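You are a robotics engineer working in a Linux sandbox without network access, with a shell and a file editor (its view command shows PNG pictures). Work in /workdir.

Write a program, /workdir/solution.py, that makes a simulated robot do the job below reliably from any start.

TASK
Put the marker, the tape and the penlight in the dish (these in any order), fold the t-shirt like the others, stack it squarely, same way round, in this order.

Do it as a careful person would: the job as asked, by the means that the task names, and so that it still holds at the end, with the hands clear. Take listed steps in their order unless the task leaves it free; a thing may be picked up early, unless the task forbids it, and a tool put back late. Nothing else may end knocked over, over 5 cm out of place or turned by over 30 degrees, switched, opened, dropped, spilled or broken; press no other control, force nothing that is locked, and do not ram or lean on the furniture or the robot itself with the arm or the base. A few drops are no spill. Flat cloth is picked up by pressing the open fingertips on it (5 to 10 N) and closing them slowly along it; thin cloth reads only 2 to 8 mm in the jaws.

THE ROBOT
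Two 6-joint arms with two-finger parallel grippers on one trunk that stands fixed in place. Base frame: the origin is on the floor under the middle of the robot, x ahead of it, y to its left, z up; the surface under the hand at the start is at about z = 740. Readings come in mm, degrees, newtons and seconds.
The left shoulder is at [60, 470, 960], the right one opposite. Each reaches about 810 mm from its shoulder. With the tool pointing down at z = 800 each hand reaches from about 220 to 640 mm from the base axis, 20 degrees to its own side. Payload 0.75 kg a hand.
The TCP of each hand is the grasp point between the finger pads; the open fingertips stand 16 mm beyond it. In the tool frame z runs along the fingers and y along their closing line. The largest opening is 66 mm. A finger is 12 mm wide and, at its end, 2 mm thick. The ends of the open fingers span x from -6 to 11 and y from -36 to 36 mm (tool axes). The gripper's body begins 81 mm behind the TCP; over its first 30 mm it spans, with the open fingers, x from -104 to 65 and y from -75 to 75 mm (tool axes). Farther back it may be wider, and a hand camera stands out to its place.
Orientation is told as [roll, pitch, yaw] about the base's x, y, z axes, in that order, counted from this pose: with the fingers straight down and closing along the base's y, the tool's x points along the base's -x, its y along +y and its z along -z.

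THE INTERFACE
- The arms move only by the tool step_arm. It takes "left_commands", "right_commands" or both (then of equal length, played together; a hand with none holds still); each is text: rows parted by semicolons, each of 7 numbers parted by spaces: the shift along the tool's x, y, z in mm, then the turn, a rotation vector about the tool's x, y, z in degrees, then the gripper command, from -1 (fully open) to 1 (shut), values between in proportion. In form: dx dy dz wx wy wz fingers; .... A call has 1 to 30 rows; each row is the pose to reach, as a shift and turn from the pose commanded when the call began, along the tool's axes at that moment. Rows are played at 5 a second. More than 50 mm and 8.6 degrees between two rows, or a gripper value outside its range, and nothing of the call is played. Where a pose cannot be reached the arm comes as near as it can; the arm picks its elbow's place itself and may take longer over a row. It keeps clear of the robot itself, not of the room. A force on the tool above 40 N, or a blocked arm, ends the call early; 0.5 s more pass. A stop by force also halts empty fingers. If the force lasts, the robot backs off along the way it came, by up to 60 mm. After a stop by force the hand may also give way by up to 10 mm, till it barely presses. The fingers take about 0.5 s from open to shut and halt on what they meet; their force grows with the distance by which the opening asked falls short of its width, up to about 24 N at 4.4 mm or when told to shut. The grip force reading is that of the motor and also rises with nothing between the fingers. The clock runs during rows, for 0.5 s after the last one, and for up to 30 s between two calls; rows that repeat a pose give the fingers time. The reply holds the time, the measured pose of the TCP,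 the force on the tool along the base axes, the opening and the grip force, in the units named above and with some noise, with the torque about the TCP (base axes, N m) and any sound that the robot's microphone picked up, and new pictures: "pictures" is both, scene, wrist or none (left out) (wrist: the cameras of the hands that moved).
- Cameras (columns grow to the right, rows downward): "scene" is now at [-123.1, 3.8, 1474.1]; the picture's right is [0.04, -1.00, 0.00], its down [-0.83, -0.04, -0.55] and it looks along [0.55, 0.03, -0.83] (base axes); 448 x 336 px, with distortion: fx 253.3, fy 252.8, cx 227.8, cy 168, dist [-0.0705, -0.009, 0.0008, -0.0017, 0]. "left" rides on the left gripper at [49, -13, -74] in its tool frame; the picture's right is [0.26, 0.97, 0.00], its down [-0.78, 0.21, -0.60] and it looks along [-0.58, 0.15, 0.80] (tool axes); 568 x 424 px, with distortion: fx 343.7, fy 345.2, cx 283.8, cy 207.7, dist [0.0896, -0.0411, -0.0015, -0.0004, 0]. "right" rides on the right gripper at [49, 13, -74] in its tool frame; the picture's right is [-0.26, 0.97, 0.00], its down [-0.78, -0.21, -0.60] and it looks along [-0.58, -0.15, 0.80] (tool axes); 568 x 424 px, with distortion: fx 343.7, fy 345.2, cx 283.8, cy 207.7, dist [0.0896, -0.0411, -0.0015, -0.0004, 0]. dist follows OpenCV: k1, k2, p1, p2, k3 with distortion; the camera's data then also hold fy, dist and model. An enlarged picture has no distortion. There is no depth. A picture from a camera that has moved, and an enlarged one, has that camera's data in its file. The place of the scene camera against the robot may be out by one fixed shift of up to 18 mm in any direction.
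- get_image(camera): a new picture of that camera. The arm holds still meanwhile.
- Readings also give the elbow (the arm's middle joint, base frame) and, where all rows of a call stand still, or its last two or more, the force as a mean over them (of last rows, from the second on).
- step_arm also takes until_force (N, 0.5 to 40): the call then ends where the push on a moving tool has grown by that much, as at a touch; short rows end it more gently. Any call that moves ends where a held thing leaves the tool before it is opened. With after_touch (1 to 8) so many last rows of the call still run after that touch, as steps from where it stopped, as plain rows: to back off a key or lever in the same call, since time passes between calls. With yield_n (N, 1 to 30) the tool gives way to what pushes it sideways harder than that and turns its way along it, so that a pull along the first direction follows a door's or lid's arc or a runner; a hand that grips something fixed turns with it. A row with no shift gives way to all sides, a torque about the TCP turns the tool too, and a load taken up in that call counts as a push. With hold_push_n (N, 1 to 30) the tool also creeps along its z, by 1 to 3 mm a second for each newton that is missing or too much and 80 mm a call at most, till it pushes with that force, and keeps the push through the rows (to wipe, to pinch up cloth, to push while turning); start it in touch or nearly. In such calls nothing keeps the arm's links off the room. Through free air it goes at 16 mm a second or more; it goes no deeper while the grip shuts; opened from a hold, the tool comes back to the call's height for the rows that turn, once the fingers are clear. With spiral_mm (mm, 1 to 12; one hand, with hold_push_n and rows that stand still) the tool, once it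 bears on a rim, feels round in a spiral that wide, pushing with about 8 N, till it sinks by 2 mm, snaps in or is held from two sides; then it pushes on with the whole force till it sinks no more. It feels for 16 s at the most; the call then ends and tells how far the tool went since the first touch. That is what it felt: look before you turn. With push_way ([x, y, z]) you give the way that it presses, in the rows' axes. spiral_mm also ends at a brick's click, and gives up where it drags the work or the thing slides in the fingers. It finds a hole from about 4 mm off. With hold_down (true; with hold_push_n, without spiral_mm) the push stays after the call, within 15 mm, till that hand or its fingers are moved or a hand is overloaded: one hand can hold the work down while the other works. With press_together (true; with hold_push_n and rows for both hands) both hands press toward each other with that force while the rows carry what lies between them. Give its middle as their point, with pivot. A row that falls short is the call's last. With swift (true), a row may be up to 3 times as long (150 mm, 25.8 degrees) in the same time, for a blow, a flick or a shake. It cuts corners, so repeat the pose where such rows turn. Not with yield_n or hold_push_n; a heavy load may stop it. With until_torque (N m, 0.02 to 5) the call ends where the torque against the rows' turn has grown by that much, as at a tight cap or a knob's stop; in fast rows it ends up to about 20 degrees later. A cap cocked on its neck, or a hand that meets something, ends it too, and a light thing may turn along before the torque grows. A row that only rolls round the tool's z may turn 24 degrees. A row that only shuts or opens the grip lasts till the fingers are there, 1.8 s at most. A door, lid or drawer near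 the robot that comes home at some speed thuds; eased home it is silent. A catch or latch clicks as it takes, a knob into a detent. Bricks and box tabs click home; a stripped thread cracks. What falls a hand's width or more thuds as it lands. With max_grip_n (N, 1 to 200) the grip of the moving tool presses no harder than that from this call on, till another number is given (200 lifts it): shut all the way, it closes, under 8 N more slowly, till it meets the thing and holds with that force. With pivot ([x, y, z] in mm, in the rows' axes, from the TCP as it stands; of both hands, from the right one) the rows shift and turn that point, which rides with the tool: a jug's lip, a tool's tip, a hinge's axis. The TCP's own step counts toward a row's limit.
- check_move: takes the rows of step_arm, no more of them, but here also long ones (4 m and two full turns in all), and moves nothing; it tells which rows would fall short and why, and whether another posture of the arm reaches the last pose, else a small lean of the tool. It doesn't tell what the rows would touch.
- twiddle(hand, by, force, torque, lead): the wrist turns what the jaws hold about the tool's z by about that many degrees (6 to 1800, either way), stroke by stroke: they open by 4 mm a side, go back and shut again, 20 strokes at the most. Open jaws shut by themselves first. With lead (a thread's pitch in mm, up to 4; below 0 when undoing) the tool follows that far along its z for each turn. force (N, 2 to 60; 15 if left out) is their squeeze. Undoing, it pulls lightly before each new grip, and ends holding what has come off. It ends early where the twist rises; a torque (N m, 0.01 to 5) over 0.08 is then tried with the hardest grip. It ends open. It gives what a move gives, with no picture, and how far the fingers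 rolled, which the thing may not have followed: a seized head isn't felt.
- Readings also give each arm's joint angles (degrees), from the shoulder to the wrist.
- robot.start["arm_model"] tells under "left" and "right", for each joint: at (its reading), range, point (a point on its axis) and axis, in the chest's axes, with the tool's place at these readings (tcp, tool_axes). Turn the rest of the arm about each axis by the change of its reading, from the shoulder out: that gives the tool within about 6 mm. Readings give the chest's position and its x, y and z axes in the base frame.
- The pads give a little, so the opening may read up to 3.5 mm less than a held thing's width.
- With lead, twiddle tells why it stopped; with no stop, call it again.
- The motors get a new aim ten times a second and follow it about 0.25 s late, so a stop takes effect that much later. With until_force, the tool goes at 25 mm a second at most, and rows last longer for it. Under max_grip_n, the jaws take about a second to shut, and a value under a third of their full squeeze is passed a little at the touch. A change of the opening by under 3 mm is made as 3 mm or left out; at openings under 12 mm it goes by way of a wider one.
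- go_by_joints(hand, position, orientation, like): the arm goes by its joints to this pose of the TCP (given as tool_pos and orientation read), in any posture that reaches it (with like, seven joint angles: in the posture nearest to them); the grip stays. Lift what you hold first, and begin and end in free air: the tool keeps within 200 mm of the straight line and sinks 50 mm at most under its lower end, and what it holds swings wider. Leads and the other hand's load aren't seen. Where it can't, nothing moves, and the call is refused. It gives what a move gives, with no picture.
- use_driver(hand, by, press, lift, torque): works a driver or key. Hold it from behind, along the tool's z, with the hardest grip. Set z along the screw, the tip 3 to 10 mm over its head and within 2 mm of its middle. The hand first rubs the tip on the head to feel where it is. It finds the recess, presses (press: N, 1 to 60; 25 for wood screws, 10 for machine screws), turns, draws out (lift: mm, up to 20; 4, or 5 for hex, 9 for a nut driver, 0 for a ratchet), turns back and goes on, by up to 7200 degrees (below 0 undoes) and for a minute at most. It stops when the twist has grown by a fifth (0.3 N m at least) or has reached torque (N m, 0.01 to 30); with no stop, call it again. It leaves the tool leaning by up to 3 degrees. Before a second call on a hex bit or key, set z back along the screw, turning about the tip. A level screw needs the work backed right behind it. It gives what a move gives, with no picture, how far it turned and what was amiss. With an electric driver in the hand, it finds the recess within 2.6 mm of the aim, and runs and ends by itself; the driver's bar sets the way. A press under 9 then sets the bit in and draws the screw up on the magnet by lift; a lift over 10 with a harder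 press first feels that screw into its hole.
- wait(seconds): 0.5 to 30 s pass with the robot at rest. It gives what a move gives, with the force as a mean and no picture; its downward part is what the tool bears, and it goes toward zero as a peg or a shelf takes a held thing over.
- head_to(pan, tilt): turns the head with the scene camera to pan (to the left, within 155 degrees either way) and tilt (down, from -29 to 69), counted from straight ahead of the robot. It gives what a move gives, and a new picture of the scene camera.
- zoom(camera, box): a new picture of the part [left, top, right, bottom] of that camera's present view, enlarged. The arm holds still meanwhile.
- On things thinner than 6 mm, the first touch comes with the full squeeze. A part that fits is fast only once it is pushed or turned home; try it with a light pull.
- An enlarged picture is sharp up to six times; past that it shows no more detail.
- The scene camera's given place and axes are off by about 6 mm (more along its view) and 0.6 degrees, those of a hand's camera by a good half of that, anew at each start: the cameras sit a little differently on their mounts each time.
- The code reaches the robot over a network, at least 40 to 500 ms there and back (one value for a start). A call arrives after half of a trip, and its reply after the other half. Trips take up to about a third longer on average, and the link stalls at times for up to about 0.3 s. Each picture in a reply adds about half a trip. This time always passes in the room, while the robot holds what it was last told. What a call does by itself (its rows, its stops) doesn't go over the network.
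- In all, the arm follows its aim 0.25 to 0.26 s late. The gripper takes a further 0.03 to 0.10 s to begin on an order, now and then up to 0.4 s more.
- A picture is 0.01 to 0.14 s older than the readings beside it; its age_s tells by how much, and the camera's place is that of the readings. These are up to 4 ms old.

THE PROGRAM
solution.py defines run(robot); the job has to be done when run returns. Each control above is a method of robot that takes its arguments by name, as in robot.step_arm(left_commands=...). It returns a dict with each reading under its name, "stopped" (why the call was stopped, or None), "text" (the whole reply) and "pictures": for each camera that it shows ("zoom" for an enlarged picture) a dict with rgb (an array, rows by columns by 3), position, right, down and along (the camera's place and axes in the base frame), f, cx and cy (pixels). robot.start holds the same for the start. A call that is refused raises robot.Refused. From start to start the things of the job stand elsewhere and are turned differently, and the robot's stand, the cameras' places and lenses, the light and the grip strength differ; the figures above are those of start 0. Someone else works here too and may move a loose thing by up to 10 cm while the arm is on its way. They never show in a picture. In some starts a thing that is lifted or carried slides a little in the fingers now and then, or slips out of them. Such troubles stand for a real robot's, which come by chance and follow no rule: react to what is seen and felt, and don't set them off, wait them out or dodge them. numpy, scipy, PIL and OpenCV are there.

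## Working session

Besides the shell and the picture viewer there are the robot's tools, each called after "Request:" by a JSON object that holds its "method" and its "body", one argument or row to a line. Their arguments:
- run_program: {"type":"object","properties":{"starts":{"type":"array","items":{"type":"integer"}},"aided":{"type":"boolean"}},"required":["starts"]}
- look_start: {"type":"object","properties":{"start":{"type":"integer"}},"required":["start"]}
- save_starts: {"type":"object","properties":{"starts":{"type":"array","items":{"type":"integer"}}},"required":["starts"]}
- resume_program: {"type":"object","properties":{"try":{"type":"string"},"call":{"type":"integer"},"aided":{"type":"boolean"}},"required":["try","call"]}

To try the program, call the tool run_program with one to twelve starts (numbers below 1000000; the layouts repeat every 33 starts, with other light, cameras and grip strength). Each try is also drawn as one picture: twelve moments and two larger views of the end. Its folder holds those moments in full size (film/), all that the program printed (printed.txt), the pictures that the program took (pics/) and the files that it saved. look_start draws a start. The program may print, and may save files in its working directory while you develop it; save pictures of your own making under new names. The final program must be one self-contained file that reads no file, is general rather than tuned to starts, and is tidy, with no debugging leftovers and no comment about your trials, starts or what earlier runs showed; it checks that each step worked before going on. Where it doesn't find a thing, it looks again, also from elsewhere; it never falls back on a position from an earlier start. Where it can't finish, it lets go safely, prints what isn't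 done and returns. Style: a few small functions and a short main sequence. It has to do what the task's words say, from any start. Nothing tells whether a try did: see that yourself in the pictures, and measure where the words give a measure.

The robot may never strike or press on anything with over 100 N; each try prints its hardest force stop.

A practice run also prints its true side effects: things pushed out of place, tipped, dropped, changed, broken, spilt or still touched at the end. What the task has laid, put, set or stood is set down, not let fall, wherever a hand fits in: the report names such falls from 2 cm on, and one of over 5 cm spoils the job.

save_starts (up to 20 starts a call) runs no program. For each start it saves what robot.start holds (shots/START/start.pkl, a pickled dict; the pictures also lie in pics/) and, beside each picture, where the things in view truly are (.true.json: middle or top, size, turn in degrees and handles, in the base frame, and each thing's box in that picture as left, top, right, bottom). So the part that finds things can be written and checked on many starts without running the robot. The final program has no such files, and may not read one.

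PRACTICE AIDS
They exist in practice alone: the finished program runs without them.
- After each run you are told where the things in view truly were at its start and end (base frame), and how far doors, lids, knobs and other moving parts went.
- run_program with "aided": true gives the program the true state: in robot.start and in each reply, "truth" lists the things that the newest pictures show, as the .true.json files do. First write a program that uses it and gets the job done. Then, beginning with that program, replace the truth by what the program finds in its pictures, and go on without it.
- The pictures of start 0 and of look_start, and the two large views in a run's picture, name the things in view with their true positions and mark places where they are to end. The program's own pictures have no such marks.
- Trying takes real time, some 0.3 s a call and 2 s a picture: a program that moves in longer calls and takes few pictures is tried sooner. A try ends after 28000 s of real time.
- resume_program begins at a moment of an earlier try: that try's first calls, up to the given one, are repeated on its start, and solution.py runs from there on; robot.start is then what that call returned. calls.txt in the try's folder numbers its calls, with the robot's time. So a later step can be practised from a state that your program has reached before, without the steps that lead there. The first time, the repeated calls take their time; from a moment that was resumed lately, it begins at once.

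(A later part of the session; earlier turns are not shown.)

```bash
cd /workdir/dev; wc -l src/*; cat src/dev_head.py; cat var.py; cat build.sh; cat src/a_base.py
```

```text
  346 src/a_base.py
  169 src/b_items.py
  329 src/c_cloth.py
   37 src/d_main.py
   20 src/dev_head.py
  901 total
import pickle, time, builtins
LOG = open('log.txt', 'w'); TRUTH = {}; COUNT = [0]; T0 = time.time(); K = {}
def note(*a): builtins.print('[%4d]' % (time.time() - T0), *a, file=LOG, flush=True)
def keep(name, pic):
    pickle.dump({**pic, 'TRUTH': dict(TRUTH)}, open('%02d_%s.pkl' % (COUNT[0], name), 'wb')); COUNT[0] += 1
def truths(reply):
    TRUTH.update({t['name']: t for t in reply['truth'] if 'centre' in t and t['name'] != 'folded t-shirt'})
    pile = [t for t in reply['truth'] if t['name'] == 'folded t-shirt']
    if pile: TRUTH['pile'] = [[int(c) for c in t.get('centre', t.get('top', [0]))] + [t.get('yaw')] for t in pile]
def state(name, eyes, wide=False):
    if wide: eyes.look((400, -30, 800), (300, 400))
    keep(name, eyes.last); t = TRUTH.get('work t-shirt', {})
    note(name, {k[:3]: [[int(c) for c in p] for p in t[k]] if k in ('own_corners', 'corners') else t[k] for k in ('own_corners', 'neck', 'top_z', 'corners') if k in t}, TRUTH.get('pile'))
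BASE = dict(hw=195, W=44, out=8, land=98, apex=-15, run=30, lean=-35, endz=22, back=430, taut=19, ahead=4, more=4,
            cuff=208, slack=30, farc=100, fzig={}, fh=28, fh2=0, drag_d=185, lift=35, gap=-25, tw=50,
            turn_d=180, arc=65, zig={}, leans=(20, 4, -20), turn_step=35, pics=1, endw=22, endh=23,
            inset=42, fw=36, ff=7, flift=18, gain=1.1, rounds=1)
def joints(arms): return [[int(a) for a in arms.reply[h + '_joint angles']] for h in SIDE]
def variant(robot):
    return {**BASE, **VAR.get('all', {}), **VAR.get(IDS.get(tuple(robot.start['left_tool_pos'])), {})}
VAR={0:dict(turn_d=215,cuff=225), 1:dict(turn_d=250,cuff=240), 5:dict(turn_d=285,fzig={.4:30}), 8:dict(zig={.25:70,.65:0},fzig={.4:60}),
 2:dict(zig={.3:100,.7:-30},farc=60), 7:dict(turn_d=215,zig={.25:50,.65:0},farc=140),
 9:dict(turn_d=200,arc=45,leans=(20,-25,-35),cuff=225,fzig={.4:30}), 10:dict(turn_d=215,arc=130,zig={.3:70,.7:0},fh=20), 11:dict(turn_d=200,leans=(20,-35,-45),tw=62,cuff=225,farc=60),
 3:dict(turn_d=200,turn_step=47,pics=0,arc=80,cuff=225,farc=140), 12:dict(turn_d=235,arc=110,slack=10), 20:dict(turn_d=235,zig={.3:-40,.7:0},cuff=240,fzig={.4:-30})}
#!/bin/bash
cd /workdir/dev
cat src/dev_head.py ids.py var.py src/a_base.py src/b_items.py src/c_cloth.py src/d_main.py > ../solution.py
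python3 -c "import ast;ast.parse(open('../solution.py').read())" && (python3 -m pyflakes ../solution.py 2>/dev/null; echo built)
"""Puts the marker, the tape and the penlight in the dish, folds the t-shirt and stacks it.

The t-shirt lies face down. Its hem is folded up to the shoulders and its left side is folded in;
it is then drawn up to the pile and its right side is folded by turning it over onto the pile,
which leaves it face up with the collar on the far side. Lengths are in mm, angles in degrees.
"""
import math
import re
from collections import namedtuple

import cv2
import numpy as np
from scipy.optimize import least_squares
from scipy.spatial.transform import Rotation

TABLE = 740.0
SIDE = {'left': 1, 'right': -1}
DOWN = np.diag([-1.0, 1.0, -1.0])      # tool axes with the fingers straight down
TIP = np.array([2.5, 0.0, 16.0])       # middle of the fingertips in the tool frame
TIP_EDGE = np.array([6.0, 0.0, 0.0])   # from there to the corner that the head sees
OPEN, SHUT = 66.0, 0.0
ARM_LENGTH = 585.0                     # from the shoulder to the wrist, nearly stretched
TRUNK_CLEARANCE = 262.0                # nearer than this x the hand has to lean back

# Hue range (OpenCV) and least saturation; length, width and height.
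COLOURS = {'dish': (-8, 5, 120), 'penlight': (7, 15, 120), 'marker': (18, 32, 125),
           'tape': (45, 85, 60), 'cloth': (98, 125, 48)}
SIZES = {'dish': (170, 140, 30), 'penlight': (96, 30, 19), 'marker': (127, 19, 20), 'tape': (57, 52, 26)}
# Places in the dish, along it and across it: where a thing is lowered, and where it is slid to then.
SLOTS = {'tape': ((30, 3), (54, 3)), 'penlight': ((-24, 31), (-30, 40)), 'marker': ((-4, -39), (-4, -43))}

Thing = namedtuple('Thing', 'centre yaw height', defaults=[0])


class Failed(Exception):
    """A step could not be done."""


# ---------------------------------------------------------------- geometry

def heading(angle):
    return np.array([math.cos(math.radians(angle)), math.sin(math.radians(angle))])


def bearing(vector):
    return math.degrees(math.atan2(vector[1], vector[0]))


def nearest_turn(angle, wanted, period=180):
    return (angle - wanted + period / 2) % period - period / 2 + wanted


def at(xy, z):
    return np.array([xy[0], xy[1], z], float)


def leaned(axes, lean, toward):
    """The tool tilted so that its fingers point by `lean` toward the bearing `toward`."""
    return Rotation.from_rotvec(lean * at(heading(toward - 90), 0), degrees=True).as_matrix() @ axes


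def tool(yaw, lean=0, toward=0):
    """Tool axes with the fingers closing across the bearing `yaw`."""
    return leaned(Rotation.from_euler('z', yaw, degrees=True).as_matrix() @ DOWN, lean, toward)


def shoulder(hand):
    return np.array([60.0, 470.0 * SIDE[hand], 960.0])


def outward(hand, point):
    return bearing(point[:2] - shoulder(hand)[:2])


def stretch(hand, tip, axes):
    return np.linalg.norm(tip - 208 * axes[:, 2] - shoulder(hand))


def reaching(hand, tip, axes, toward=None):
    """The axes, tilted outward no more than it takes to reach the point."""
    toward = outward(hand, tip) if toward is None else toward
    for lean in range(80):
        if stretch(hand, tip, leaned(axes, lean, toward)) <= ARM_LENGTH:
            return leaned(axes, lean, toward)
    return leaned(axes, 45, toward)


def level(hand, tip, yaw):
    """Axes that close across `yaw` with both fingertips at one height, wherever that can be."""
    yaw = nearest_turn(yaw, outward(hand, tip))
    back = np.clip((TRUNK_CLEARANCE + 20 - tip[0]) * 0.3, 0, 18)
    return reaching(hand, tip, tool(yaw, back, 180), yaw)


def lowest(axes, opening):
    """How far the lowest corner of the fingertips stands under their middle."""
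    return 8.5 * abs(axes[2, 0]) + (opening / 2 + 2) * abs(axes[2, 1])


class Frame:
    """A t-shirt's axes on the table: d runs from the neck to the hem, w to the left."""

    def __init__(self, neck, yaw):
        self.neck, self.yaw = np.array(neck, float), yaw
        self.up, self.left = heading(yaw), heading(yaw + 90)

    def __call__(self, d, w, z=TABLE):
        return at(self.neck - d * self.up + w * self.left, z)

    def measure(self, points):
        offset = np.asarray(points)[..., :2] - self.neck
        return -offset @ self.up, offset @ self.left


# ---------------------------------------------------------------- arms

class Arms:
    """Moves the fingertips through way points (tip, axes, opening); None keeps a value."""

    def __init__(self, robot):
        self.robot, self.reply = robot, robot.start
        self.aim = {hand: (self.tip(hand), self.axes(hand), OPEN) for hand in SIDE}

    def axes(self, hand):
        return Rotation.from_euler('xyz', self.reply[hand + '_orientation'], degrees=True).as_matrix() @ DOWN

    def tip(self, hand):
        return np.array(self.reply[hand + '_tool_pos']) + self.axes(hand) @ TIP

    def width(self, hand):
        return self.reply[hand + '_width']

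    def plan(self, ways, step):
        """Rows that lead through the way points, as many for one hand as for the other."""
        poses = {hand: [self.aim[hand]] for hand in ways}
        for goals in zip(*ways.values()):
            legs = {}
            for hand, goal in zip(ways, goals):
                begin = poses[hand][-1]
                end = [b if g is None else g for b, g in zip(begin, (*goal, None, None))]
                legs[hand] = begin, end, Rotation.from_matrix(begin[1].T @ end[1]).as_rotvec()
            count = math.ceil(max(max(np.linalg.norm(end[0] - begin[0]) / step, np.linalg.norm(turn) / 0.14, 1)
                                  for begin, end, turn in legs.values()) - 1e-6)
            for hand, (begin, end, turn) in legs.items():
                poses[hand] += [(begin[0] + f * (end[0] - begin[0]),
                                 begin[1] @ Rotation.from_rotvec(f * turn).as_matrix(),
                                 begin[2] + f * (end[2] - begin[2])) for f in np.linspace(0, 1, count + 1)[1:]]
        return {hand: rows[1:] for hand, rows in poses.items()}

    def move(self, ways, step=47, hold=0):
        """Returns whether the way was played to its end; rows that fall short are passed over."""
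        ways = {hand: rows + rows[-1:] * hold for hand, rows in self.plan(ways, step).items()}
        for _ in range(8):
            poses = self.plan(ways, step)
            played = self.play({hand: rows[:30] for hand, rows in poses.items()})
            ways = {hand: rows[played:] for hand, rows in poses.items() if rows[played:]}
            if self.reply['stopped'] or not ways:
                break
        return not self.reply['stopped'] and not ways

    def play(self, poses, **options):
        """Sends one call and returns how many of its rows were played: it ends at a row that falls short."""
        commands = {}
        for hand, rows in poses.items():
            tip0, axes0, _ = self.aim[hand]
            commands[hand + '_commands'] = '; '.join(' '.join('%.3f' % value for value in (
                *(axes0.T @ (tip - axes @ TIP - tip0) + TIP),
                *Rotation.from_matrix(axes0.T @ axes).as_rotvec(degrees=True),
                1 - 2 * opening / OPEN)) for tip, axes, opening in rows)
        self.reply = self.robot.step_arm(**commands, **options)
        short = re.search(r'out of reach\D*(\d+)', self.reply['text'])
        played = int(short[1]) if short else len(rows)
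        if self.reply['stopped'] or short: note('STOP', self.reply['t'], self.reply['stopped'], len(rows), [l[:250] for l in self.reply['text'].split('\n') if 'out of reach' in l], {h: (np.round(poses[h][played - 1][0]), np.round(self.tip(h) - poses[h][played - 1][0])) for h in poses})  # dev
        for hand, rows in poses.items():
            tip, axes, opening = rows[played - 1]
            if self.reply['stopped'] or (short and np.linalg.norm(self.tip(hand) - tip) > 12):
                tip, axes = self.tip(hand), self.axes(hand)
            self.aim[hand] = tip, axes, opening
        return played

    def approach(self, tips, step=14):
        """Goes the rest of the way from where the soft joints have really got to."""
        return self.move({hand: [(self.aim[hand][0] + tip - self.tip(hand),)] for hand, tip in tips.items()}, step, 1)

    def shift(self, hands, *offsets, step=47):
        return self.move({hand: [(self.aim[hand][0] + offset,) for offset in offsets] for hand in hands}, step)

    def feel(self, offsets, force):
        """Moves the hands slowly by their offsets until the push on one has grown by `force`."""
        ways = {hand: [(self.aim[hand][0] + offset,)] for hand, offset in offsets.items()}
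        self.play(self.plan(ways, 5), until_force=force)

    def grip(self, hands, opening):
        return self.move({hand: [(None, None, opening)] for hand in hands}, hold=1)

    def rise(self, hands, *offsets):
        """Like shift, but the empty hands tilt outward where they would come near full stretch."""
        return self.move({hand: [(self.aim[hand][0] + offset, reaching(hand, self.aim[hand][0] + offset, self.aim[hand][1]))
                                 for offset in offsets] for hand in hands})

    def park(self, hands=SIDE):
        """Raises the hands and takes them out of the head's view."""
        for _ in range(3):
            ways = {}
            for hand in hands:
                tip, axes, _ = self.aim[hand]
                above = at(tip + 0.08 * (shoulder(hand) - tip), max(tip[2], 900))
                ways[hand] = [(above, reaching(hand, above, axes)), (at((330, 660 * SIDE[hand]), 1070), tool(0))]
            if self.move(ways):
                return
        raise Failed('the hands could not be taken clear')


# ---------------------------------------------------------------- eyes

def project(picture, points):
    offset = np.asarray(points, float) - picture['position']
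    depth = offset @ picture['along']
    return np.stack([picture['cx'] + picture['f'] * (offset @ picture['right']) / depth,
                     picture['cy'] + picture['f'] * (offset @ picture['down']) / depth], -1)


def on_plane(picture, pixels, z):
    slopes = (np.reshape(pixels, (-1, 2)) - [picture['cx'], picture['cy']]) / picture['f']
    rays = slopes @ np.array([picture['right'], picture['down']]) + picture['along']
    return (picture['position'] + rays * (z - picture['position'][2]) / rays[:, 2:])[:, :2].astype(np.float32)


def corrected(picture, error):
    """The picture with its camera shifted by error[:3] and turned by error[3:]."""
    turn = Rotation.from_rotvec(error[3:], degrees=True)
    return {**picture, 'position': picture['position'] + error[:3],
            **{axis: turn.apply(picture[axis]) for axis in ('right', 'down', 'along')}}


def patches(mask):
    """Outlines of a mask's patches, the largest first."""
    mask = cv2.morphologyEx(mask.astype(np.uint8), cv2.MORPH_OPEN, np.ones((3, 3), np.uint8))
    outlines = cv2.findContours(mask, cv2.RETR_EXTERNAL, cv2.CHAIN_APPROX_NONE)[0]
    return sorted((o for o in outlines if cv2.contourArea(o) > 30), key=cv2.contourArea, reverse=True)


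def coloured(picture, name):
    hsv = cv2.cvtColor(cv2.GaussianBlur(picture['rgb'], (0, 0), 0.8), cv2.COLOR_RGB2HSV).astype(int)
    low, high, saturation = COLOURS[name]
    return patches(((hsv[..., 0] - low) % 180 <= high - low) & (hsv[..., 1] >= saturation) & (hsv[..., 2] > 40))


def footprint(picture, outline, base, height):
    """What a block stands on: the overlap of its outline as cast on its bottom and on its top."""
    area, overlap = cv2.intersectConvexConvex(*(
        cv2.convexHull(on_plane(picture, outline, base + part * height)) for part in (0.12, 0.88)))
    if area < 150:
        return None
    centre, sides, yaw = cv2.minAreaRect(overlap)
    return Thing(np.array(centre), yaw if sides[0] >= sides[1] else yaw + 90, height), np.array(sorted(sides)[::-1])


def spot_thing(picture, name, base=TABLE, tolerance=1.0):
    """The patch of the thing's colour that has its size, lying flat or else on its edge, if there is one."""
    length, width, height = SIZES[name]
    outlines = coloured(picture, name)
    for sides, tall in (((length, width), height), ((length, height), width)):
        slack = 9 + 0.12 * np.array(sides)
        prints = filter(None, (footprint(picture, outline, base, tall) for outline in outlines))
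        misfit, thing = min(((max(abs(size - sides) / slack), thing) for thing, size in prints),
                            key=lambda pair: pair[0], default=(2, None))
        if misfit < tolerance:
            return thing
        if name == 'dish':
            break
    return None


def spot_fingertip(picture, tip, axes):
    """The pixel where the dark, shut fingers end."""
    rgb = cv2.GaussianBlur(picture['rgb'], (0, 0), 1).astype(int)
    expected = project(picture, tip)
    along = expected - project(picture, tip - 30 * axes[:, 2])
    along /= np.linalg.norm(along)
    scale = picture['f'] / np.linalg.norm(tip - picture['position'])
    offset = (np.dstack(np.indices(rgb.shape[:2])[::-1]) - expected) / scale
    window = np.linalg.norm(offset, axis=2) < 45
    dark = (rgb.max(2) < 0.55 * np.percentile(rgb.max(2), 60)) & (np.ptp(rgb, axis=2) < 18)
    outlines = patches(dark & window)
    if not outlines:
        return None
    pixels = outlines[0][:, 0]
    return pixels[pixels @ along > (pixels @ along).max() - 2].mean(0)


class Eyes:
    """Enlarged pictures of the head camera, with its place corrected against the fingertips."""

    def __init__(self, robot):
        self.robot, self.error = robot, np.zeros(6)
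        self.view = robot.head_to(pan=-8, tilt=50)['pictures']['scene']

    def look(self, centre, radius):
        """A picture of what lies within `radius` (one number, or along x and y) of a point."""
        corners = [np.array(centre) + at(np.array([a, b]) * radius, 0) for a in (-1, 1) for b in (-1, 1)]
        pixels = project(self.view, corners)
        size = self.view['rgb'].shape[1::-1]
        box = [*np.clip(pixels.min(0), 0, size), *np.clip(pixels.max(0), 0, size)]
        picture = self.robot.zoom(camera='scene', box=[int(edge) for edge in box])
        if 'truth' in picture: truths(picture)  # dev
        self.last = corrected(picture['pictures']['zoom'], self.error); return self.last  # dev
        return corrected(picture['pictures']['zoom'], self.error)

    def from_hand(self, hand):
        height, width, _ = self.robot.start['pictures'][hand]['rgb'].shape
        return self.robot.zoom(camera=hand, box=[0, 0, width, height])['pictures']['zoom']

    def calibrate(self, arms):
        sightings = []

        def misses(error):
            return np.array([(project(corrected(picture, error), tip) - pixel) * 900 / picture['f']
                             for picture, tip, pixel in sightings])

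        for places in (((520, 330, 805), (390, -580, 830)), ((510, 140, 815), (540, -290, 810)),
                       ((340, 80, 815), (330, -200, 815)), ((340, 300, 810), (440, -220, 815))):
            arms.move({hand: [(np.add(place, (0, 0, 40)), tool(0), SHUT), (np.array(place, float),)]
                       for hand, place in zip(SIDE, places)}, hold=1)
            for hand in SIDE:
                tip = arms.tip(hand) + arms.axes(hand) @ TIP_EDGE
                picture = self.look(tip, 70)
                pixel = spot_fingertip(picture, tip, arms.axes(hand))
                if pixel is not None:
                    sightings.append((picture, tip, pixel))
        if len(sightings) < 4:
            raise Failed('the head camera does not see the fingertips')
        self.error = least_squares(lambda e: np.r_[misses(e).ravel() / 2, e[:3] / 12, e[3:] / 0.5],
                                   np.zeros(6), loss='soft_l1').x
        note('calib', np.round(self.error, 1), np.round(misses(self.error)).tolist())  # dev
        if np.median(np.linalg.norm(misses(self.error), axis=1)) > 8:
            raise Failed('the head camera and the arms disagree')

    def search(self, name, near=None):
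        """Looks for a thing where it was last, then part by part over the table."""
        parts = [(x, y, TABLE) for y in (380, -330, 20, -620) for x in (370, 680)]
        for centre in ([at(near, TABLE)] if near is not None else []) + parts:
            thing = spot_thing(self.look(centre, (230, 260)), name)
            if thing:
                return thing
        return None
```

```bash
cd /workdir/dev; cat src/b_items.py; cat src/d_main.py
```

```text
# ---------------------------------------------------------------- the dish and the small things

def find(arms, eyes, name, near=None):
    """Finds a thing; if it doesn't show, looks again with the hands out of the way, then elsewhere."""
    thing = spot_thing(eyes.look(at(near, TABLE), 170), name) if near is not None else None
    if not thing:
        arms.park()
        thing = eyes.search(name, near)
    if not thing:
        arms.move({hand: [(at((420, 620 * side), 1180),)] for hand, side in SIDE.items()})
        thing = eyes.search(name, near)
    if not thing:
        raise Failed('the %s is nowhere to be seen' % name)
    return thing


def dish_axes(dish):
    """The bearing of the dish's length, and unit vectors along it and to its left."""
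    yaw = nearest_turn(dish.yaw, 0)
    return yaw, heading(yaw), heading(yaw + 90)


def slide_dish(arms, eyes, dish, goal_y):
    """Slides the dish sideways with the open fingertips against its left wall."""
    for _ in range(3):
        yaw, _, across = dish_axes(dish)
        way = goal_y - dish.centre[1]
        if abs(way) < 18:
            return dish
        contact, slack = (56, -25) if way > 0 else (80, 25)
        start = dish.centre + (contact + slack) * across
        end = dish.centre + contact * across + (0, way)
        axes = level('left', at(start, TABLE), yaw + 90)
        arms.move({'left': [(at(start, 850), axes, OPEN)]})
        seen = spot_thing(eyes.look(at(dish.centre, TABLE), 170), 'dish')
        if seen and np.linalg.norm(seen.centre - dish.centre) > 15:
            dish = seen
            continue
        arms.move({'left': [(at(start, 790),)]})
        arms.approach({'left': at(start, TABLE + 14)})
        if arms.tip('left')[2] < TABLE + 24:
            arms.shift(['left'], at(end - start, 0), at(end - start + slack / 2 * across, 0), step=20)
        arms.shift(['left'], (0, 0, 130))
        dish = find(arms, eyes, 'dish', dish.centre + (0, way))
        note('dish', np.round(dish.centre), round(dish.yaw), goal_y, TRUTH.get('dish', {}).get('centre'))  # dev
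    if abs(goal_y - dish.centre[1]) > 30:
        raise Failed('the dish could not be slid')
    return dish


def holds(arms, hand):
    return arms.width(hand) > 11


def off_centre(eyes, hand, name, thing, base):
    """How far the hand's own camera sees the thing to one side of where it was thought to be."""
    picture = eyes.from_hand(hand)
    keep('hand_' + name, picture)  # dev
    axes = Frame(thing.centre, thing.yaw)
    for outline in coloured(picture, name)[:1]:
        d, w = axes.measure(on_plane(picture, outline, base + 0.8 * thing.height))
        w = w[abs(d) < 24]
        if len(w) and abs(np.ptp(w) - (sum(SIZES[name][1:]) - thing.height)) < 9:
            return np.clip((w.min() + w.max()) / 2, -14, 14) * axes.left
    return np.zeros(2)


def pick(arms, eyes, hand, name, thing, base):
    """Takes a thing from above, after a last look at it. Returns whether the hand holds it."""
    opening = min(SIZES[name][1] + 22, OPEN)
    for _ in range(3):
        axes = level(hand, at(thing.centre, base), thing.yaw)
        arms.move({hand: [(at(thing.centre, base + 125), axes, opening), (at(thing.centre, base + 105),)]})
        seen = spot_thing(eyes.look(at(thing.centre, base), 150), name, base)
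        note('pick', hand, name, np.round(thing.centre), round(thing.yaw), seen and (np.round(seen.centre), round(seen.yaw), seen.height), {k: TRUTH.get(name, {}).get(k) for k in ('centre', 'yaw')}); keep('pick_' + name, eyes.last)  # dev
        if not seen:
            return False
        turned = nearest_turn(seen.yaw - thing.yaw, 0, 90 if name == 'tape' else 180)
        moved = np.linalg.norm(seen.centre - thing.centre)
        thing = Thing(seen.centre, thing.yaw + turned, seen.height)
        if moved < 15 and abs(turned) < 8:
            break
    hover = at(thing.centre, base + thing.height + 9 + lowest(axes, opening))
    arms.move({hand: [(hover + (0, 0, 6),)]})
    arms.approach({hand: hover})
    aside = off_centre(eyes, hand, name, thing, base)
    if np.linalg.norm(aside) > 3:
        arms.approach({hand: hover + at(aside, 0)})
    goal = at(thing.centre + aside, base + 2 + lowest(axes, opening))
    arms.approach({hand: goal})
    note(' down', np.round(aside, 1), np.round(arms.tip(hand) - goal, 1))  # dev
    if arms.tip(hand)[2] > goal[2] + 8:
        arms.shift([hand], (0, 0, 100))
        return False
    arms.grip([hand], SHUT)
    lifted = holds(arms, hand) and arms.shift([hand], (0, 0, 55), step=30) and holds(arms, hand)
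    note(' lifted', lifted, arms.width(hand))  # dev
    if not lifted:
        arms.grip([hand], opening)
        arms.shift([hand], (0, 0, 90))
    return lifted


def set_down(arms, hand, entry, place, yaw, base):
    """Carries the held thing low over the table, lowers it at `entry` and leaves it at `place`."""
    axes, width = level(hand, at(place, base), yaw), arms.width(hand)
    if arms.move({hand: [(at(entry, TABLE + 56), axes), (at(entry, base + 42),)]}, step=35) and holds(arms, hand):
        floor = base + lowest(axes, width)
        arms.approach({hand: at(entry, base + 36)})
        arms.approach({hand: at(entry, floor + 8)})
        arms.approach({hand: at(place, floor + 2)})
        note(' set', np.round(place), round(yaw), np.round(arms.tip(hand) - at(place, floor + 2), 1), arms.width(hand))  # dev
    arms.grip([hand], min(width + 13, OPEN))
    arms.shift([hand], (0, 0, 35), step=18)
    arms.shift([hand], (0, 0, 85))


def in_dish(picture, name, dish):
    """Whether a good part of the thing shows within the dish's walls, and none of it outside."""
    _, along, across = dish_axes(dish)
    length, width, height = SIZES[name]
    for outline in coloured(picture, name):
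        for top in (0.8 * height, 0.8 * width):
            points = on_plane(picture, outline, TABLE + 4 + top)
            inside = abs((points - dish.centre) @ np.c_[along, across]) < np.array(SIZES['dish'][:2]) / 2 + 4
            if cv2.contourArea(cv2.convexHull(points)) > 0.3 * length * width and inside.all():
                return True
    return False


def put_in_dish(arms, eyes, name, thing, dish, relay):
    """Only the left hand reaches the dish: the right one passes things by way of the relay spot."""
    base = TABLE
    for _ in range(7):
        hand = 'left' if thing.centre[1] > -115 else 'right'
        near = thing.centre
        if pick(arms, eyes, hand, name, thing, base):
            base = TABLE + 4
            if hand == 'left':
                dish = spot_thing(eyes.look(at(dish.centre, TABLE), 190), 'dish', tolerance=0.4) or dish
                yaw, along, across = dish_axes(dish)
                set_down(arms, hand, *(dish.centre + a * along + b * across for a, b in SLOTS[name]), yaw, base)
            else:
                set_down(arms, hand, relay.centre, relay.centre, relay.yaw + (90 if name == 'tape' else 0), base)
            near = arms.tip(hand)[:2]
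        if hand == 'right':
            arms.move({hand: [(at((380, -420), 960), tool(0))]})
        dish = find(arms, eyes, 'dish', dish.centre)
        if in_dish(eyes.look(at(dish.centre, TABLE), 130), name, dish):
            keep('in_' + name, eyes.last)  # dev
            return dish
        thing = find(arms, eyes, name, near)
    raise Failed('the %s could not be put in the dish' % name)


def relay_spot(picture):
    """The smoothest place that both hands reach, and the bearing of the cloth's folds there."""
    x, y = np.meshgrid(np.arange(200, 560, 2.0), np.arange(-180, 180, 2.0), indexing='ij')
    pixels = project(picture, np.dstack([x, y, np.full_like(x, TABLE + 5)])).astype(np.float32)
    grey = cv2.remap(cv2.cvtColor(picture['rgb'], cv2.COLOR_RGB2GRAY), pixels, None, cv2.INTER_LINEAR)
    dx, dy = np.gradient(cv2.GaussianBlur(np.log(grey + 5.0), (0, 0), 1.5))
    roughness = cv2.GaussianBlur(np.hypot(dx, dy), (0, 0), 9)
    shared = (x > 285) & (np.hypot(x - 60, abs(y) + 470) < ARM_LENGTH + 10)
    best = np.unravel_index(np.argmin(np.where(shared, roughness, np.inf)), x.shape)
    around = np.hypot(x - x[best] - 30, y - y[best]) < 70
    across = bearing((np.sum((dx * dx - dy * dy)[around]), np.sum(2 * (dx * dy)[around]))) / 2
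    return Thing(np.array([x[best] - 5, y[best]]), across + 90)


def run(robot):
    K.update(variant(robot))  # dev
    arms, eyes = Arms(robot), Eyes(robot)
    try:
        eyes.calibrate(arms)
        arms.park()
        pile = survey_pile(arms, eyes)
        note('pile', np.round(pile.frame.neck), round(pile.frame.yaw, 1), np.round(pile[1:]))  # dev
        table = Frame(pile.frame(-K['ahead'] - K['more'], pile.width / 2 + 381)[:2], pile.frame.yaw)
        relay = relay_spot(eyes.look((380, 0, TABLE), 200))
        things = {name: find(arms, eyes, name) for name in ('dish', *SLOTS)}
        home = things.pop('dish')
        dish = slide_dish(arms, eyes, home, max(home.centre[1], table(0, 462)[1]))
        for name, thing in things.items():
            dish = put_in_dish(arms, eyes, name, thing, dish, relay)
        arms.park()
        note('items done', arms.reply['t'], joints(arms))  # dev
        if not K.get('items_only'):  # dev
            fold_hem(arms, eyes, table, pile.length)
            _, shirt = spread_shirt(eyes, table(150, 0))
            state('half', eyes); note(' shirt', np.round(shirt.neck), round(shirt.yaw, 1))  # dev
            fold_side(arms, eyes, 'right', shirt, pile.width, K['fh'])
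            fold_side(arms, eyes, 'left', shirt, pile.width, K['fh'] + K['fh2'])
            shirt = draw_to_pile(arms, eyes, shirt, pile)
            bare = pile_from_above(arms, eyes, pile)
            arms.move({'right': [(at((330, -700), 1000), tool(0))]})
            eyes.look(pile.frame(180, 140, 790), (230, 340)); state('dragged', eyes)  # dev
            turn_onto_pile(arms, eyes, shirt, pile)
            square_corners(arms, eyes, pile, bare)
        dish = slide_dish(arms, eyes, find(arms, eyes, 'dish', dish.centre), home.centre[1])
        arms.park()
        eyes.look(at(dish.centre, TABLE), 130); keep('rawdish', eyes.last); note('done', arms.reply['t'])  # dev
    except Failed as failure:
        print('Not done:', failure)
        note('FAILED', failure)  # dev
```

```bash
cd /workdir/dev; cat src/c_cloth.py
```

```text
# ---------------------------------------------------------------- the t-shirt

SHIRT_LENGTH = 700.0
Pile = namedtuple('Pile', 'frame length width top')


def cloth_outline(eyes, centre, radius, z=TABLE + 5):
    """The outline of the largest piece of cloth around a point."""
    picture = eyes.look(at(centre, TABLE), radius)
    outlines = coloured(picture, 'cloth')
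    if not outlines:
        raise Failed('the t-shirt is nowhere to be seen')
    return on_plane(picture, outlines[0], z)


def survey_pile(arms, eyes):
    """Feels for the pile's top and measures its edges. Its frame starts at the top shirt's neck."""
    outline = cloth_outline(eyes, (440, -600), (270, 200), TABLE + 30)
    middle = (outline.min(0) + outline.max(0)) / 2
    picture = eyes.last
    arms.move({'right': [(at(middle, 900), tool(0), SHUT), (at(middle, 830),)]})
    arms.feel({'right': (0, 0, -85)}, 9)
    top = arms.tip('right')[2]
    note('pile top', top)  # dev
    arms.park(['right'])
    upper, lower = (on_plane(picture, coloured(picture, 'cloth')[0], z) for z in (top - 6, (top + TABLE) / 2 + 2))
    flank = upper[(abs(upper[:, 0] - middle[0]) < 110) & (upper[:, 1] < middle[1])]
    yaw = math.degrees(math.atan(np.polyfit(flank[:, 0], flank[:, 1], 1)[0]))
    axes = Frame((0, 0), yaw)
    far, right = axes.measure(lower)[0].min(), np.median(axes.measure(flank)[1])
    near, left = axes.measure(lower)[0].max(), np.percentile(axes.measure(lower)[1], 90)
    return Pile(Frame(axes(far, (left + right) / 2)[:2], yaw), near - far, left - right, top)


def neck_of(outline, frame):
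    """The middle between the two peaks of the neckline, which lie about the frame's middle line."""
    d, w = frame.measure(outline)
    first = np.argmin(np.where(abs(w) < 150, d, np.inf))
    second = np.argmin(np.where(abs(abs(w - w[first]) - 140) < 28, d, np.inf))
    return outline[[first, second]].mean(0)


def spread_shirt(eyes, centre):
    """The outline and the frame of the t-shirt while both sleeves are out."""
    outline = cloth_outline(eyes, centre, (340, 400))
    cuffs = outline[[np.argmax(outline[:, 1]), np.argmin(outline[:, 1])]]
    rough = Frame(cuffs.mean(0), bearing(cuffs[0] - cuffs[1]) - 90)
    return outline, Frame(neck_of(outline, rough), rough.yaw)


def hem_middle(outline, frame):
    """(d, w) of the hem's middle; the trunk may hide one corner, so d is that of the lower one."""
    d, w = frame.measure(outline)
    corners = [np.argmax(d + w), np.argmax(d - w)]
    return d[corners].max(), w[corners].mean()


def hem_at(outline, frame, w):
    d, across = frame.measure(outline)
    return d[abs(across - w) < 12].max()


def side_at(outline, frame, d, side):
    along, w = frame.measure(outline)
    return side * (side * w[abs(along - d) < 12]).max()


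def press(arms, grips, surface):
    """Sets the open fingertips on the cloth; grips maps hands to (place, axes, opening)."""
    arms.move({hand: [(at(place, surface + 100), axes, opening), (at(place, surface + 40),)]
               for hand, (place, axes, opening) in grips.items()})
    arms.approach({hand: at(place, surface + 28) for hand, (place, _, _) in grips.items()})
    goals = {hand: at(place, surface - 2.5 + lowest(axes, opening)) for hand, (place, axes, opening) in grips.items()}
    arms.approach(goals)
    for _ in range(2):
        light = [hand for hand in grips if arms.tip(hand)[2] - goals[hand][2] < 3]
        note(' press', {h: (np.round(arms.tip(h) - goals[h], 1).tolist(), arms.reply[h + '_force'][2]) for h in grips})  # dev
        if not light:
            break
        for hand in light:
            goals[hand][2] -= 3
        arms.shift(light, (0, 0, -3), (0, 0, -3))


def holds_cloth(arms, hands):
    return all(arms.width(hand) > 0.7 for hand in hands)


def pinch(arms, grips, surface=TABLE):
    """Pinches the cloth up. Returns whether every hand holds it; if not, all let go."""
    press(arms, grips, surface)
    arms.grip(grips, SHUT)
    if holds_cloth(arms, grips):
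        arms.shift(grips, (0, 0, 16), (0, 0, 16))
    note(' pinch', {h: arms.width(h) for h in grips}, 't', arms.reply['t'])  # dev
    if holds_cloth(arms, grips):
        return True
    let_go(arms, grips, np.zeros(2))
    return False


def let_go(arms, hands, away, opening=36):
    arms.grip(hands, opening)
    arms.rise(hands, at(12 * away, 25), at(10 * away, 80))


def persist(what, attempt, *arguments):
    for _ in range(3):
        if attempt(*arguments):
            return
    raise Failed(what + ' failed three times')


def free_hem(arms, outline, shirt):
    """Moves the hem away from the trunk, so that the hands have room to take it by its edge."""
    hem, middle = hem_middle(outline, shirt)
    note(' shirt', np.round(shirt.neck), round(shirt.yaw, 1), round(hem), round(middle))  # dev
    places = {hand: shirt(hem - 20, middle + side * K['hw']) for hand, side in SIDE.items()}
    ways = {hand: TRUNK_CLEARANCE + 37 - place[0] for hand, place in places.items() if place[0] < TRUNK_CLEARANCE + 20}
    if ways:
        press(arms, {hand: (places[hand], tool(shirt.yaw, 18, 180), 40) for hand in ways}, TABLE)
        arms.move({hand: [(arms.aim[hand][0] + (way, 0, 0),)] for hand, way in ways.items()}, step=15, hold=1)
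        arms.shift(ways, (0, 0, 70))


def take_hem(arms, eyes, shirt):
    """Takes the hem by its edge with both hands, one finger of each beside it and one on it."""
    arms.move({hand: [(at((400, 360 * side), 960), tool(-90 * side))] for hand, side in SIDE.items()})
    outline = cloth_outline(eyes, (480, -30), (300, 400))
    state('freed', eyes)  # dev
    _, middle = hem_middle(outline, shirt)
    grips = {}
    for hand, side in SIDE.items():
        across = middle + side * K['hw']
        place = shirt(hem_at(outline, shirt, across) - K['W'] / 2 + K['out'], across)
        grips[hand] = place, tool(-90 * side), K['W']
    note(' hem', round(middle), {h: np.round(g[0]) for h, g in grips.items()}, joints(arms))  # dev
    return pinch(arms, grips)


def carry_hem(arms, table, spread, stations, step=40):
    """Leads both hands through stations (d, height, lean toward the neck) of the table's frame."""
    ways = {hand: [] for hand in SIDE}
    for d, height, lean in stations:
        for hand, side in SIDE.items():
            tip = table(d, side * spread, TABLE + height)
            ways[hand].append((tip, reaching(hand, tip, tool(table.yaw - 90 * side, lean, table.yaw))))
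    if not (arms.move(ways, step) and holds_cloth(arms, SIDE)):
        raise Failed('the hem slipped from the fingers')


def fold_hem(arms, eyes, table, length):
    """Lifts the hem, draws the shirt smooth until its neck is at the table frame's origin, and lays the hem over."""
    outline, shirt = spread_shirt(eyes, (520, -30))
    state('init', eyes)  # dev
    free_hem(arms, outline, shirt)
    persist('taking the hem', take_hem, arms, eyes, shirt)
    spread = np.linalg.norm(arms.tip('left') - arms.tip('right')) / 2 + K.get('spread', -2)
    begin = np.mean([table.measure(arms.tip(hand))[0] for hand in SIDE])
    back, height = K['back'], 330
    carry_hem(arms, table, spread, [(begin, 100, 0), (begin + 30, 220, 5), (back, height, 10)])
    spread += K['taut']
    carry_hem(arms, table, spread, [(back, height, 10)])
    for _ in range(4):
        neck = neck_of(cloth_outline(eyes, table(-10, 0), (130, 170)), table)
        short = -table.measure(neck)[0]
        note(' neck', np.round(neck), round(short), back, TRUTH.get('work t-shirt', {}).get('neck'))  # dev
        if short < 7:
            break
        back += short + 4
        carry_hem(arms, table, spread, [(back, height, 10)], 15)
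    state('up', eyes, True)  # dev
    land = K['land'] - short
    rise = length - K['land']
    carry_hem(arms, table, spread, [(length + 15, rise + K['apex'], 0), (land + K['run'] + 110, 140, -20), (land + K['run'], 38, K['lean'])])
    carry_hem(arms, table, spread, [(land, 32, K['lean'])], 20)
    arms.approach({hand: table(land, side * spread, TABLE + K['endz']) for hand, side in SIDE.items()})
    state('rawover', eyes, True)  # dev
    let_go(arms, SIDE, table.up)
    arms.park()


def take_cuff(arms, eyes, hand, shirt, d):
    """Pinches a sleeve near its end."""
    outline = cloth_outline(eyes, shirt(d, SIDE[hand] * 200), (200, 210))
    place = shirt(d, side_at(outline, shirt, d, SIDE[hand]) - SIDE[hand] * 24)
    return pinch(arms, {hand: (place, level(hand, place, shirt.yaw), 36)})


def arch(begin, end, height, swerve, count=10):
    """Points of a bow from begin to end; swerve maps parts of the way to offsets along x."""
    angles = np.linspace(0, math.pi, count + 1)[1:]
    parts = (1 - np.cos(angles)) / 2
    aside = np.interp(parts, [0, *swerve, 1], [0, *swerve.values(), 0])
    return [at(begin + part * (end - begin) + (x, 0, 0), begin[2] + (end[2] - begin[2]) * a / math.pi + height * math.sin(a))
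            for a, part, x in zip(angles, parts, aside)]


def fold_side(arms, eyes, hand, shirt, width, height):
    """Folds a side in, so that its fold comes to lie half the width from the shirt's middle."""
    side = SIDE[hand]
    persist('taking the %s sleeve' % hand, take_cuff, arms, eyes, hand, shirt, K['cuff'])
    d, w = shirt.measure(arms.tip(hand))
    way = arch(shirt(d, w, TABLE + 12), shirt(d, side * (width + K['slack']) - w, TABLE + height), K['farc'], K['fzig'])
    if not arms.move({hand: [(tip, reaching(hand, tip, tool(shirt.yaw))) for tip in way]}, 35):
        raise Failed('the %s sleeve slipped from the fingers' % hand)
    let_go(arms, [hand], -side * shirt.left)
    arms.park([hand])


def left_fold(eyes, shirt, pile):
    """The frame of the shirt as it lies now, and how far its left fold is from the pile."""
    outline = cloth_outline(eyes, shirt(170, 60), (250, 260))
    fold = np.array([shirt(d, side_at(outline, shirt, d, 1)) for d in range(80, 340, 20)])
    d, w = pile.frame.measure(fold)
    turned = -math.degrees(math.atan(np.polyfit(d, w, 1)[0]))
    now = Frame(neck_of(outline, shirt), pile.frame.yaw + turned)
    note(' fold', round(w.mean() - pile.width / 2), 'turned', round(turned, 1), 'neck', np.round(pile.frame.measure(now.neck)), TRUTH.get('work t-shirt', {}).get('neck'))  # dev
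    return now, w.mean() - pile.width / 2


def take_fold(arms, eyes, shirt, d, side):
    """Takes a side of the folded shirt by its edge, one finger beside it and one on it."""
    outline = cloth_outline(eyes, shirt(170, 40 * side), (240, 200))
    place = shirt(d, side_at(outline, shirt, d, side) - side * (K['tw'] / 2 - 10))
    return pinch(arms, {'right': (place, reaching('right', place, tool(shirt.yaw, 20 * (side > 0), shirt.yaw - 90)), K['tw'])})


def draw_to_pile(arms, eyes, shirt, pile):
    """Draws the folded shirt by its right edge until that lies on the pile's edge."""
    shirt, distance = left_fold(eyes, shirt, pile)
    state('flap', eyes)  # dev
    persist('taking the right fold', take_fold, arms, eyes, shirt, K['drag_d'], -1)
    goal = pile.width + K['gap']
    way = (goal - distance) * pile.frame.left + (pile.frame.measure(shirt.neck)[0] + K['ahead']) * pile.frame.up
    length, start = np.linalg.norm(way), arms.tip('right')[:2]
    along = way / length
    note(' way', np.round(way))  # dev
    stations = [(20, 0), (length - 140, 0), (length - 70, K['lift']), (length - 30, K['lift'])]
    arms.move({'right': [(at(start + gone * along, pile.top + height),) for gone, height in stations]}, 25)
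    for _ in range(3):
        now, distance = left_fold(eyes, Frame(shirt.neck + arms.tip('right')[:2] - start, shirt.yaw), pile)
        if distance - goal < 5 or not holds_cloth(arms, ['right']):
            break
        arms.shift(['right'], at((distance - goal) * along, 0), step=15)
    arms.move({'right': [(at(arms.aim['right'][0], pile.top + 22),)]})
    let_go(arms, ['right'], -shirt.left)
    return now


def turn_onto_pile(arms, eyes, shirt, pile):
    """Turns the folded shirt over its right edge onto the pile, like a page."""
    persist('taking the left fold', take_fold, arms, eyes, shirt, K['turn_d'], 1)
    begin = arms.tip('right')
    end = pile.frame(K['turn_d'] - K['ahead'], K['endw'] - pile.width / 2, pile.top + K['endh'])
    way = arch(at(begin, TABLE + 20), end, K['arc'], K['zig'])
    poses = [(tip, tool(shirt.yaw, lean, shirt.yaw - 90)) for tip, lean in zip(way, np.interp(range(1, 11), (0, 4, 10), K['leans']))]
    for k, part in enumerate((poses[:3], poses[3:5], poses[5:7], poses[7:]) if K['pics'] else (poses,)):
        if k: eyes.look(pile.frame(180, 130, 800), (220, 300)); keep('rawturn%d' % k, eyes.last)  # dev
        if not arms.move({'right': part}, K['turn_step']):
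            raise Failed('the left fold slipped from the fingers')
    arms.approach({'right': end})
    let_go(arms, ['right'], -shirt.left, 50)


def pile_from_above(arms, eyes, pile):
    """A picture of the pile's right half by the right hand's camera, always from the same place."""
    arms.move({'right': [(at(arms.aim['right'][0], 920),), (pile.frame(160, -15, 1080), tool(pile.frame.yaw - 75), SHUT),
                         (pile.frame(190, -15, 1080),)]}, hold=1)
    picture = eyes.from_hand('right')
    keep('wpile', picture)  # dev
    return picture


def tint(picture):
    """Red against blue: over 1 on the table, under 0.78 on cloth, and lower on the pile than on the t-shirt."""
    rgb = cv2.GaussianBlur(picture['rgb'].astype(np.float32), (0, 0), 1.5) + 1
    return rgb[..., 0] / rgb[..., 2]


def right_corners(picture, mask, shift, frame, z):
    """The near and the far corner on the right of a mask's largest patch."""
    outlines = patches(cv2.morphologyEx(mask.astype(np.uint8), cv2.MORPH_OPEN, np.ones((7, 7), np.uint8)))
    if not outlines:
        raise Failed("the hand's camera does not see the t-shirt on the pile")
    points = on_plane(picture, outlines[0] - shift, z)
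    d, w = frame.measure(points)
    return np.array([points[reach > reach.max() - 5].mean(0) for reach in (d - w, -d - w)])


def corner_lags(bare, covered, pile):
    """The ways from the shirt's two right corners to the pile's, out of pictures without and with the shirt."""
    tables = [((tint(picture) > 1) & (picture['rgb'][..., 0] > 0.6 * np.percentile(picture['rgb'][..., 0], 95))).astype(np.float32)
              for picture in (bare, covered)]
    drift = np.subtract(cv2.minMaxLoc(cv2.matchTemplate(tables[1], tables[0][15:-15, 15:-15], cv2.TM_SQDIFF))[2], 15)
    before, after = tint(bare), tint(covered)
    shirt = (after < 0.78) & (after > np.median(before[before < 0.78]) + 0.03)
    return (right_corners(bare, before < 0.78, 0, pile.frame, pile.top - 8)
            - right_corners(bare, shirt, drift, pile.frame, pile.top + 20))


def pull_corner(arms, pile, corner, way, inward):
    """Pinches the shirt a little inside a corner and carries it along the way."""
    place = corner + K['inset'] * inward
    arms.move({'right': [(at(place, pile.top + 130), tool(pile.frame.yaw), K['fw']), (at(place, pile.top + 55),)]})
    arms.approach({'right': at(place, pile.top + 38)})
    arms.feel({'right': (0, 0, -38)}, K['ff'])
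    z = arms.tip('right')[2]  # dev
    arms.move({'right': [(arms.tip('right') - (0, 0, 3),)]})
    arms.grip(['right'], SHUT)
    note(' felt', round(z - pile.top), arms.width('right'), arms.reply['right_force'])  # dev
    if holds_cloth(arms, ['right']):
        arms.shift(['right'], (0, 0, K['flift']), at(way, K['flift']), at(way * K['gain'], 12), step=12)
    let_go(arms, ['right'], way / np.linalg.norm(way), K['fw'])


def square_corners(arms, eyes, pile, bare):
    """Pulls the two corners that trailed in the turn out to the pile's."""
    for turn in range(K['rounds'] + 1):
        lags = corner_lags(bare, pile_from_above(arms, eyes, pile), pile)
        arms.move({'right': [(at((330, -780), 1040), tool(0))]}); eyes.look(pile.frame(180, 0, 790), (230, 200)); state('end%d' % turn, eyes); note(' lags', np.round(lags).tolist())  # dev
        if np.linalg.norm(lags, axis=1).max() < 14 or turn == K['rounds']:
            return
        for way, d, sign in zip(lags, (pile.length + 4, 30), (1, -1)):
            corner = pile.frame(d, -pile.width / 2)[:2] - way
            if np.linalg.norm(way) >= 14:
                pull_corner(arms, pile, corner, way * min(1, 75 / np.linalg.norm(way)), pile.frame.left + sign * pile.frame.up)
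```

```bash
cd /workdir; cat runs/017_start12/log.txt | cut -c1-260 | head -70; ls runs/017_start7 runs/017_start12; cat dev/row.py
```

```text
[  16] calib [-5.3  5.4 -4.2 -0.1  0.1 -0.4] [[32.0, -30.0], [0.0, 0.0], [-1.0, 1.0], [-0.0, 0.0], [-2.0, -0.0], [0.0, 0.0], [-0.0, 3.0], [-0.0, -1.0]]
[  24] STOP 22.2 stopped in row 13 (right hand): the force on the tool changed by as much as was asked; the commanded pose now lies on the row's line, as far along as the tool got 17 [] {'right': (array([ 424., -535.,  745.]), array([ 3.,  4., 31.]))}
[  24] pile top 776.3771345737433
[  27] pile [ 612. -538.] -0.4 [361. 280. 776.]
[  48] dish [336. 441.] 173 444.5288435600172 [334.0, 438.0, 755.0]
[  52] pick right tape [ 500. -294.] 82 (array([ 498., -294.]), 84, 26) {'centre': [498.0, -295.0, 753.0], 'yaw': -96.0}
[  56]  down [-2.5  0.3] [ 0.8 -1.8 -0.3]
[  59]  lifted True 51.6
[  73]  set [309. -68.] 194 [1.9 1.8 1.2] 51.6
[  99] pick left tape [317. -66.] 13 (array([314., -65.]), 14, 26) {'centre': [313.0, -67.0, 756.0], 'yaw': -166.0}
[ 113]  down [-1.3  5. ] [-0.2 -3.5 15.4]
[ 128] pick left tape [317. -63.] 11 (array([314., -62.]), 13, 26) {'centre': [313.0, -64.0, 756.0], 'yaw': -168.0}
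[ 134]  down [-1.1  4.8] [-0.3 -2.7 14.4]
[ 151] pick left tape [316. -61.] 9 (array([313., -61.]), 10, 26) {'centre': [312.0, -62.0, 756.0], 'yaw': -170.0}
[ 162]  down [-1.   5.4] [ 1.3 -3.8 15.5]
[ 177] pick left tape [316. -59.] 7 (array([313., -58.]), 8, 26) {'centre': [312.0, -60.0, 756.0], 'yaw': -172.0}
[ 187]  down [-0.8  5.5] [ 0.8 -4.4 16.6]
[ 199] pick left tape [316. -57.] 7 (array([313., -56.]), 6, 26) {'centre': [312.0, -58.0, 756.0], 'yaw': -173.0}
[ 207]  down [-0.6  5.8] [ 0.6 -3.5 17. ]
[ 220] pick left tape [316. -55.] 6 (array([313., -55.]), 5, 26) {'centre': [312.0, -56.0, 756.0], 'yaw': -174.0}
[ 228]  down [-0.5  5.5] [ 0.2 -2.8 16.2]
[ 237] FAILED the tape could not be put in the dish
runs/017_start12:
00_pick_tape.pkl
01_hand_tape.pkl
02_pick_tape.pkl
03_hand_tape.pkl
04_pick_tape.pkl
05_hand_tape.pkl
06_pick_tape.pkl
07_hand_tape.pkl
08_pick_tape.pkl
09_hand_tape.pkl
10_pick_tape.pkl
11_hand_tape.pkl
12_pick_tape.pkl
13_hand_tape.pkl
calls.txt
film
film.png
log.txt
pics
printed.txt
solution.py

runs/017_start7:
00_pick_tape.pkl
01_hand_tape.pkl
02_pick_tape.pkl
03_hand_tape.pkl
04_in_tape.pkl
05_pick_penlight.pkl
06_hand_penlight.pkl
07_in_penlight.pkl
08_pick_marker.pkl
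09_hand_marker.pkl
10_pick_marker.pkl
11_hand_marker.pkl
12_in_marker.pkl
13_init.pkl
14_freed.pkl
15_freed.pkl
16_freed.pkl
calls.txt
film
film.png
log.txt
pics
printed.txt
solution.py
from viz import *
OFF={2:(100,0),3:(100,0),4:(50,0),19:(50,0),28:(50,0),20:(0,-50),**{k:(0,50) for k in (7,14,16,24)},**{k:(50,50) for k in (12,13,18,22,27,30,32)}}
def tile(f,n,s,w):
    p=loadpic(f); ox,oy=OFF.get(s%33,(0,0))
    if n.startswith('end'): im=ortho([p],z=795,xr=(160+ox,600+ox),yr=(-820+oy,-380+oy),res=440/w,grid=False); cv2.rectangle(im,(int(63*w/440),int(32*w/440)),(int(349*w/440),int(404*w/440)),(255,255,255),1)
    elif n=='flap': im=ortho([p],z=750,xr=(170+ox,610+ox),yr=(-290+oy,150+oy),res=440/w,grid=False)
    elif n=='dragged': im=ortho([p],z=750,xr=(170+ox,610+ox),yr=(-580+oy,-140+oy),res=440/w,grid=False)
    elif n.startswith('rawturn'): im=ortho([p],z=800,xr=(160+ox,660+ox),yr=(-720+oy,-220+oy),res=500/w,grid=False)
    elif n in('half','init','freed'): im=ortho([p],z=745,xr=(150,930),yr=(-450+oy,330+oy),res=780/w,grid=False)
    else: im=cv2.resize(p['rgb'],(w,int(w*p['rgb'].shape[0]/p['rgb'].shape[1])),interpolation=cv2.INTER_AREA)
    o=np.zeros((w,w,3),np.uint8); im=im[:w,:w]; o[:im.shape[0],:im.shape[1]]=im; cv2.putText(o,f'{s} {n}',(3,12),0,.42,(0,0,0),3); cv2.putText(o,f'{s} {n}',(3,12),0,.42,(255,255,0),1); return o
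if __name__=='__main__':
    run,starts,names,cols=sys.argv[1],sys.argv[2].split(','),sys.argv[3].split(','),int(sys.argv[4]); w=int(sys.argv[5]) if len(sys.argv)>5 else 1440//cols; ims=[]
    for s in starts:
        for n in names:
            f=sorted(glob.glob(f'../runs/{run}_start{s}/[0-9]*_{n}.pkl'))
            ims.append(tile(f[-1],n,int(s),w) if f else np.zeros((w,w,3),np.uint8))
    sheet(ims,cols,'out/b.png')
```

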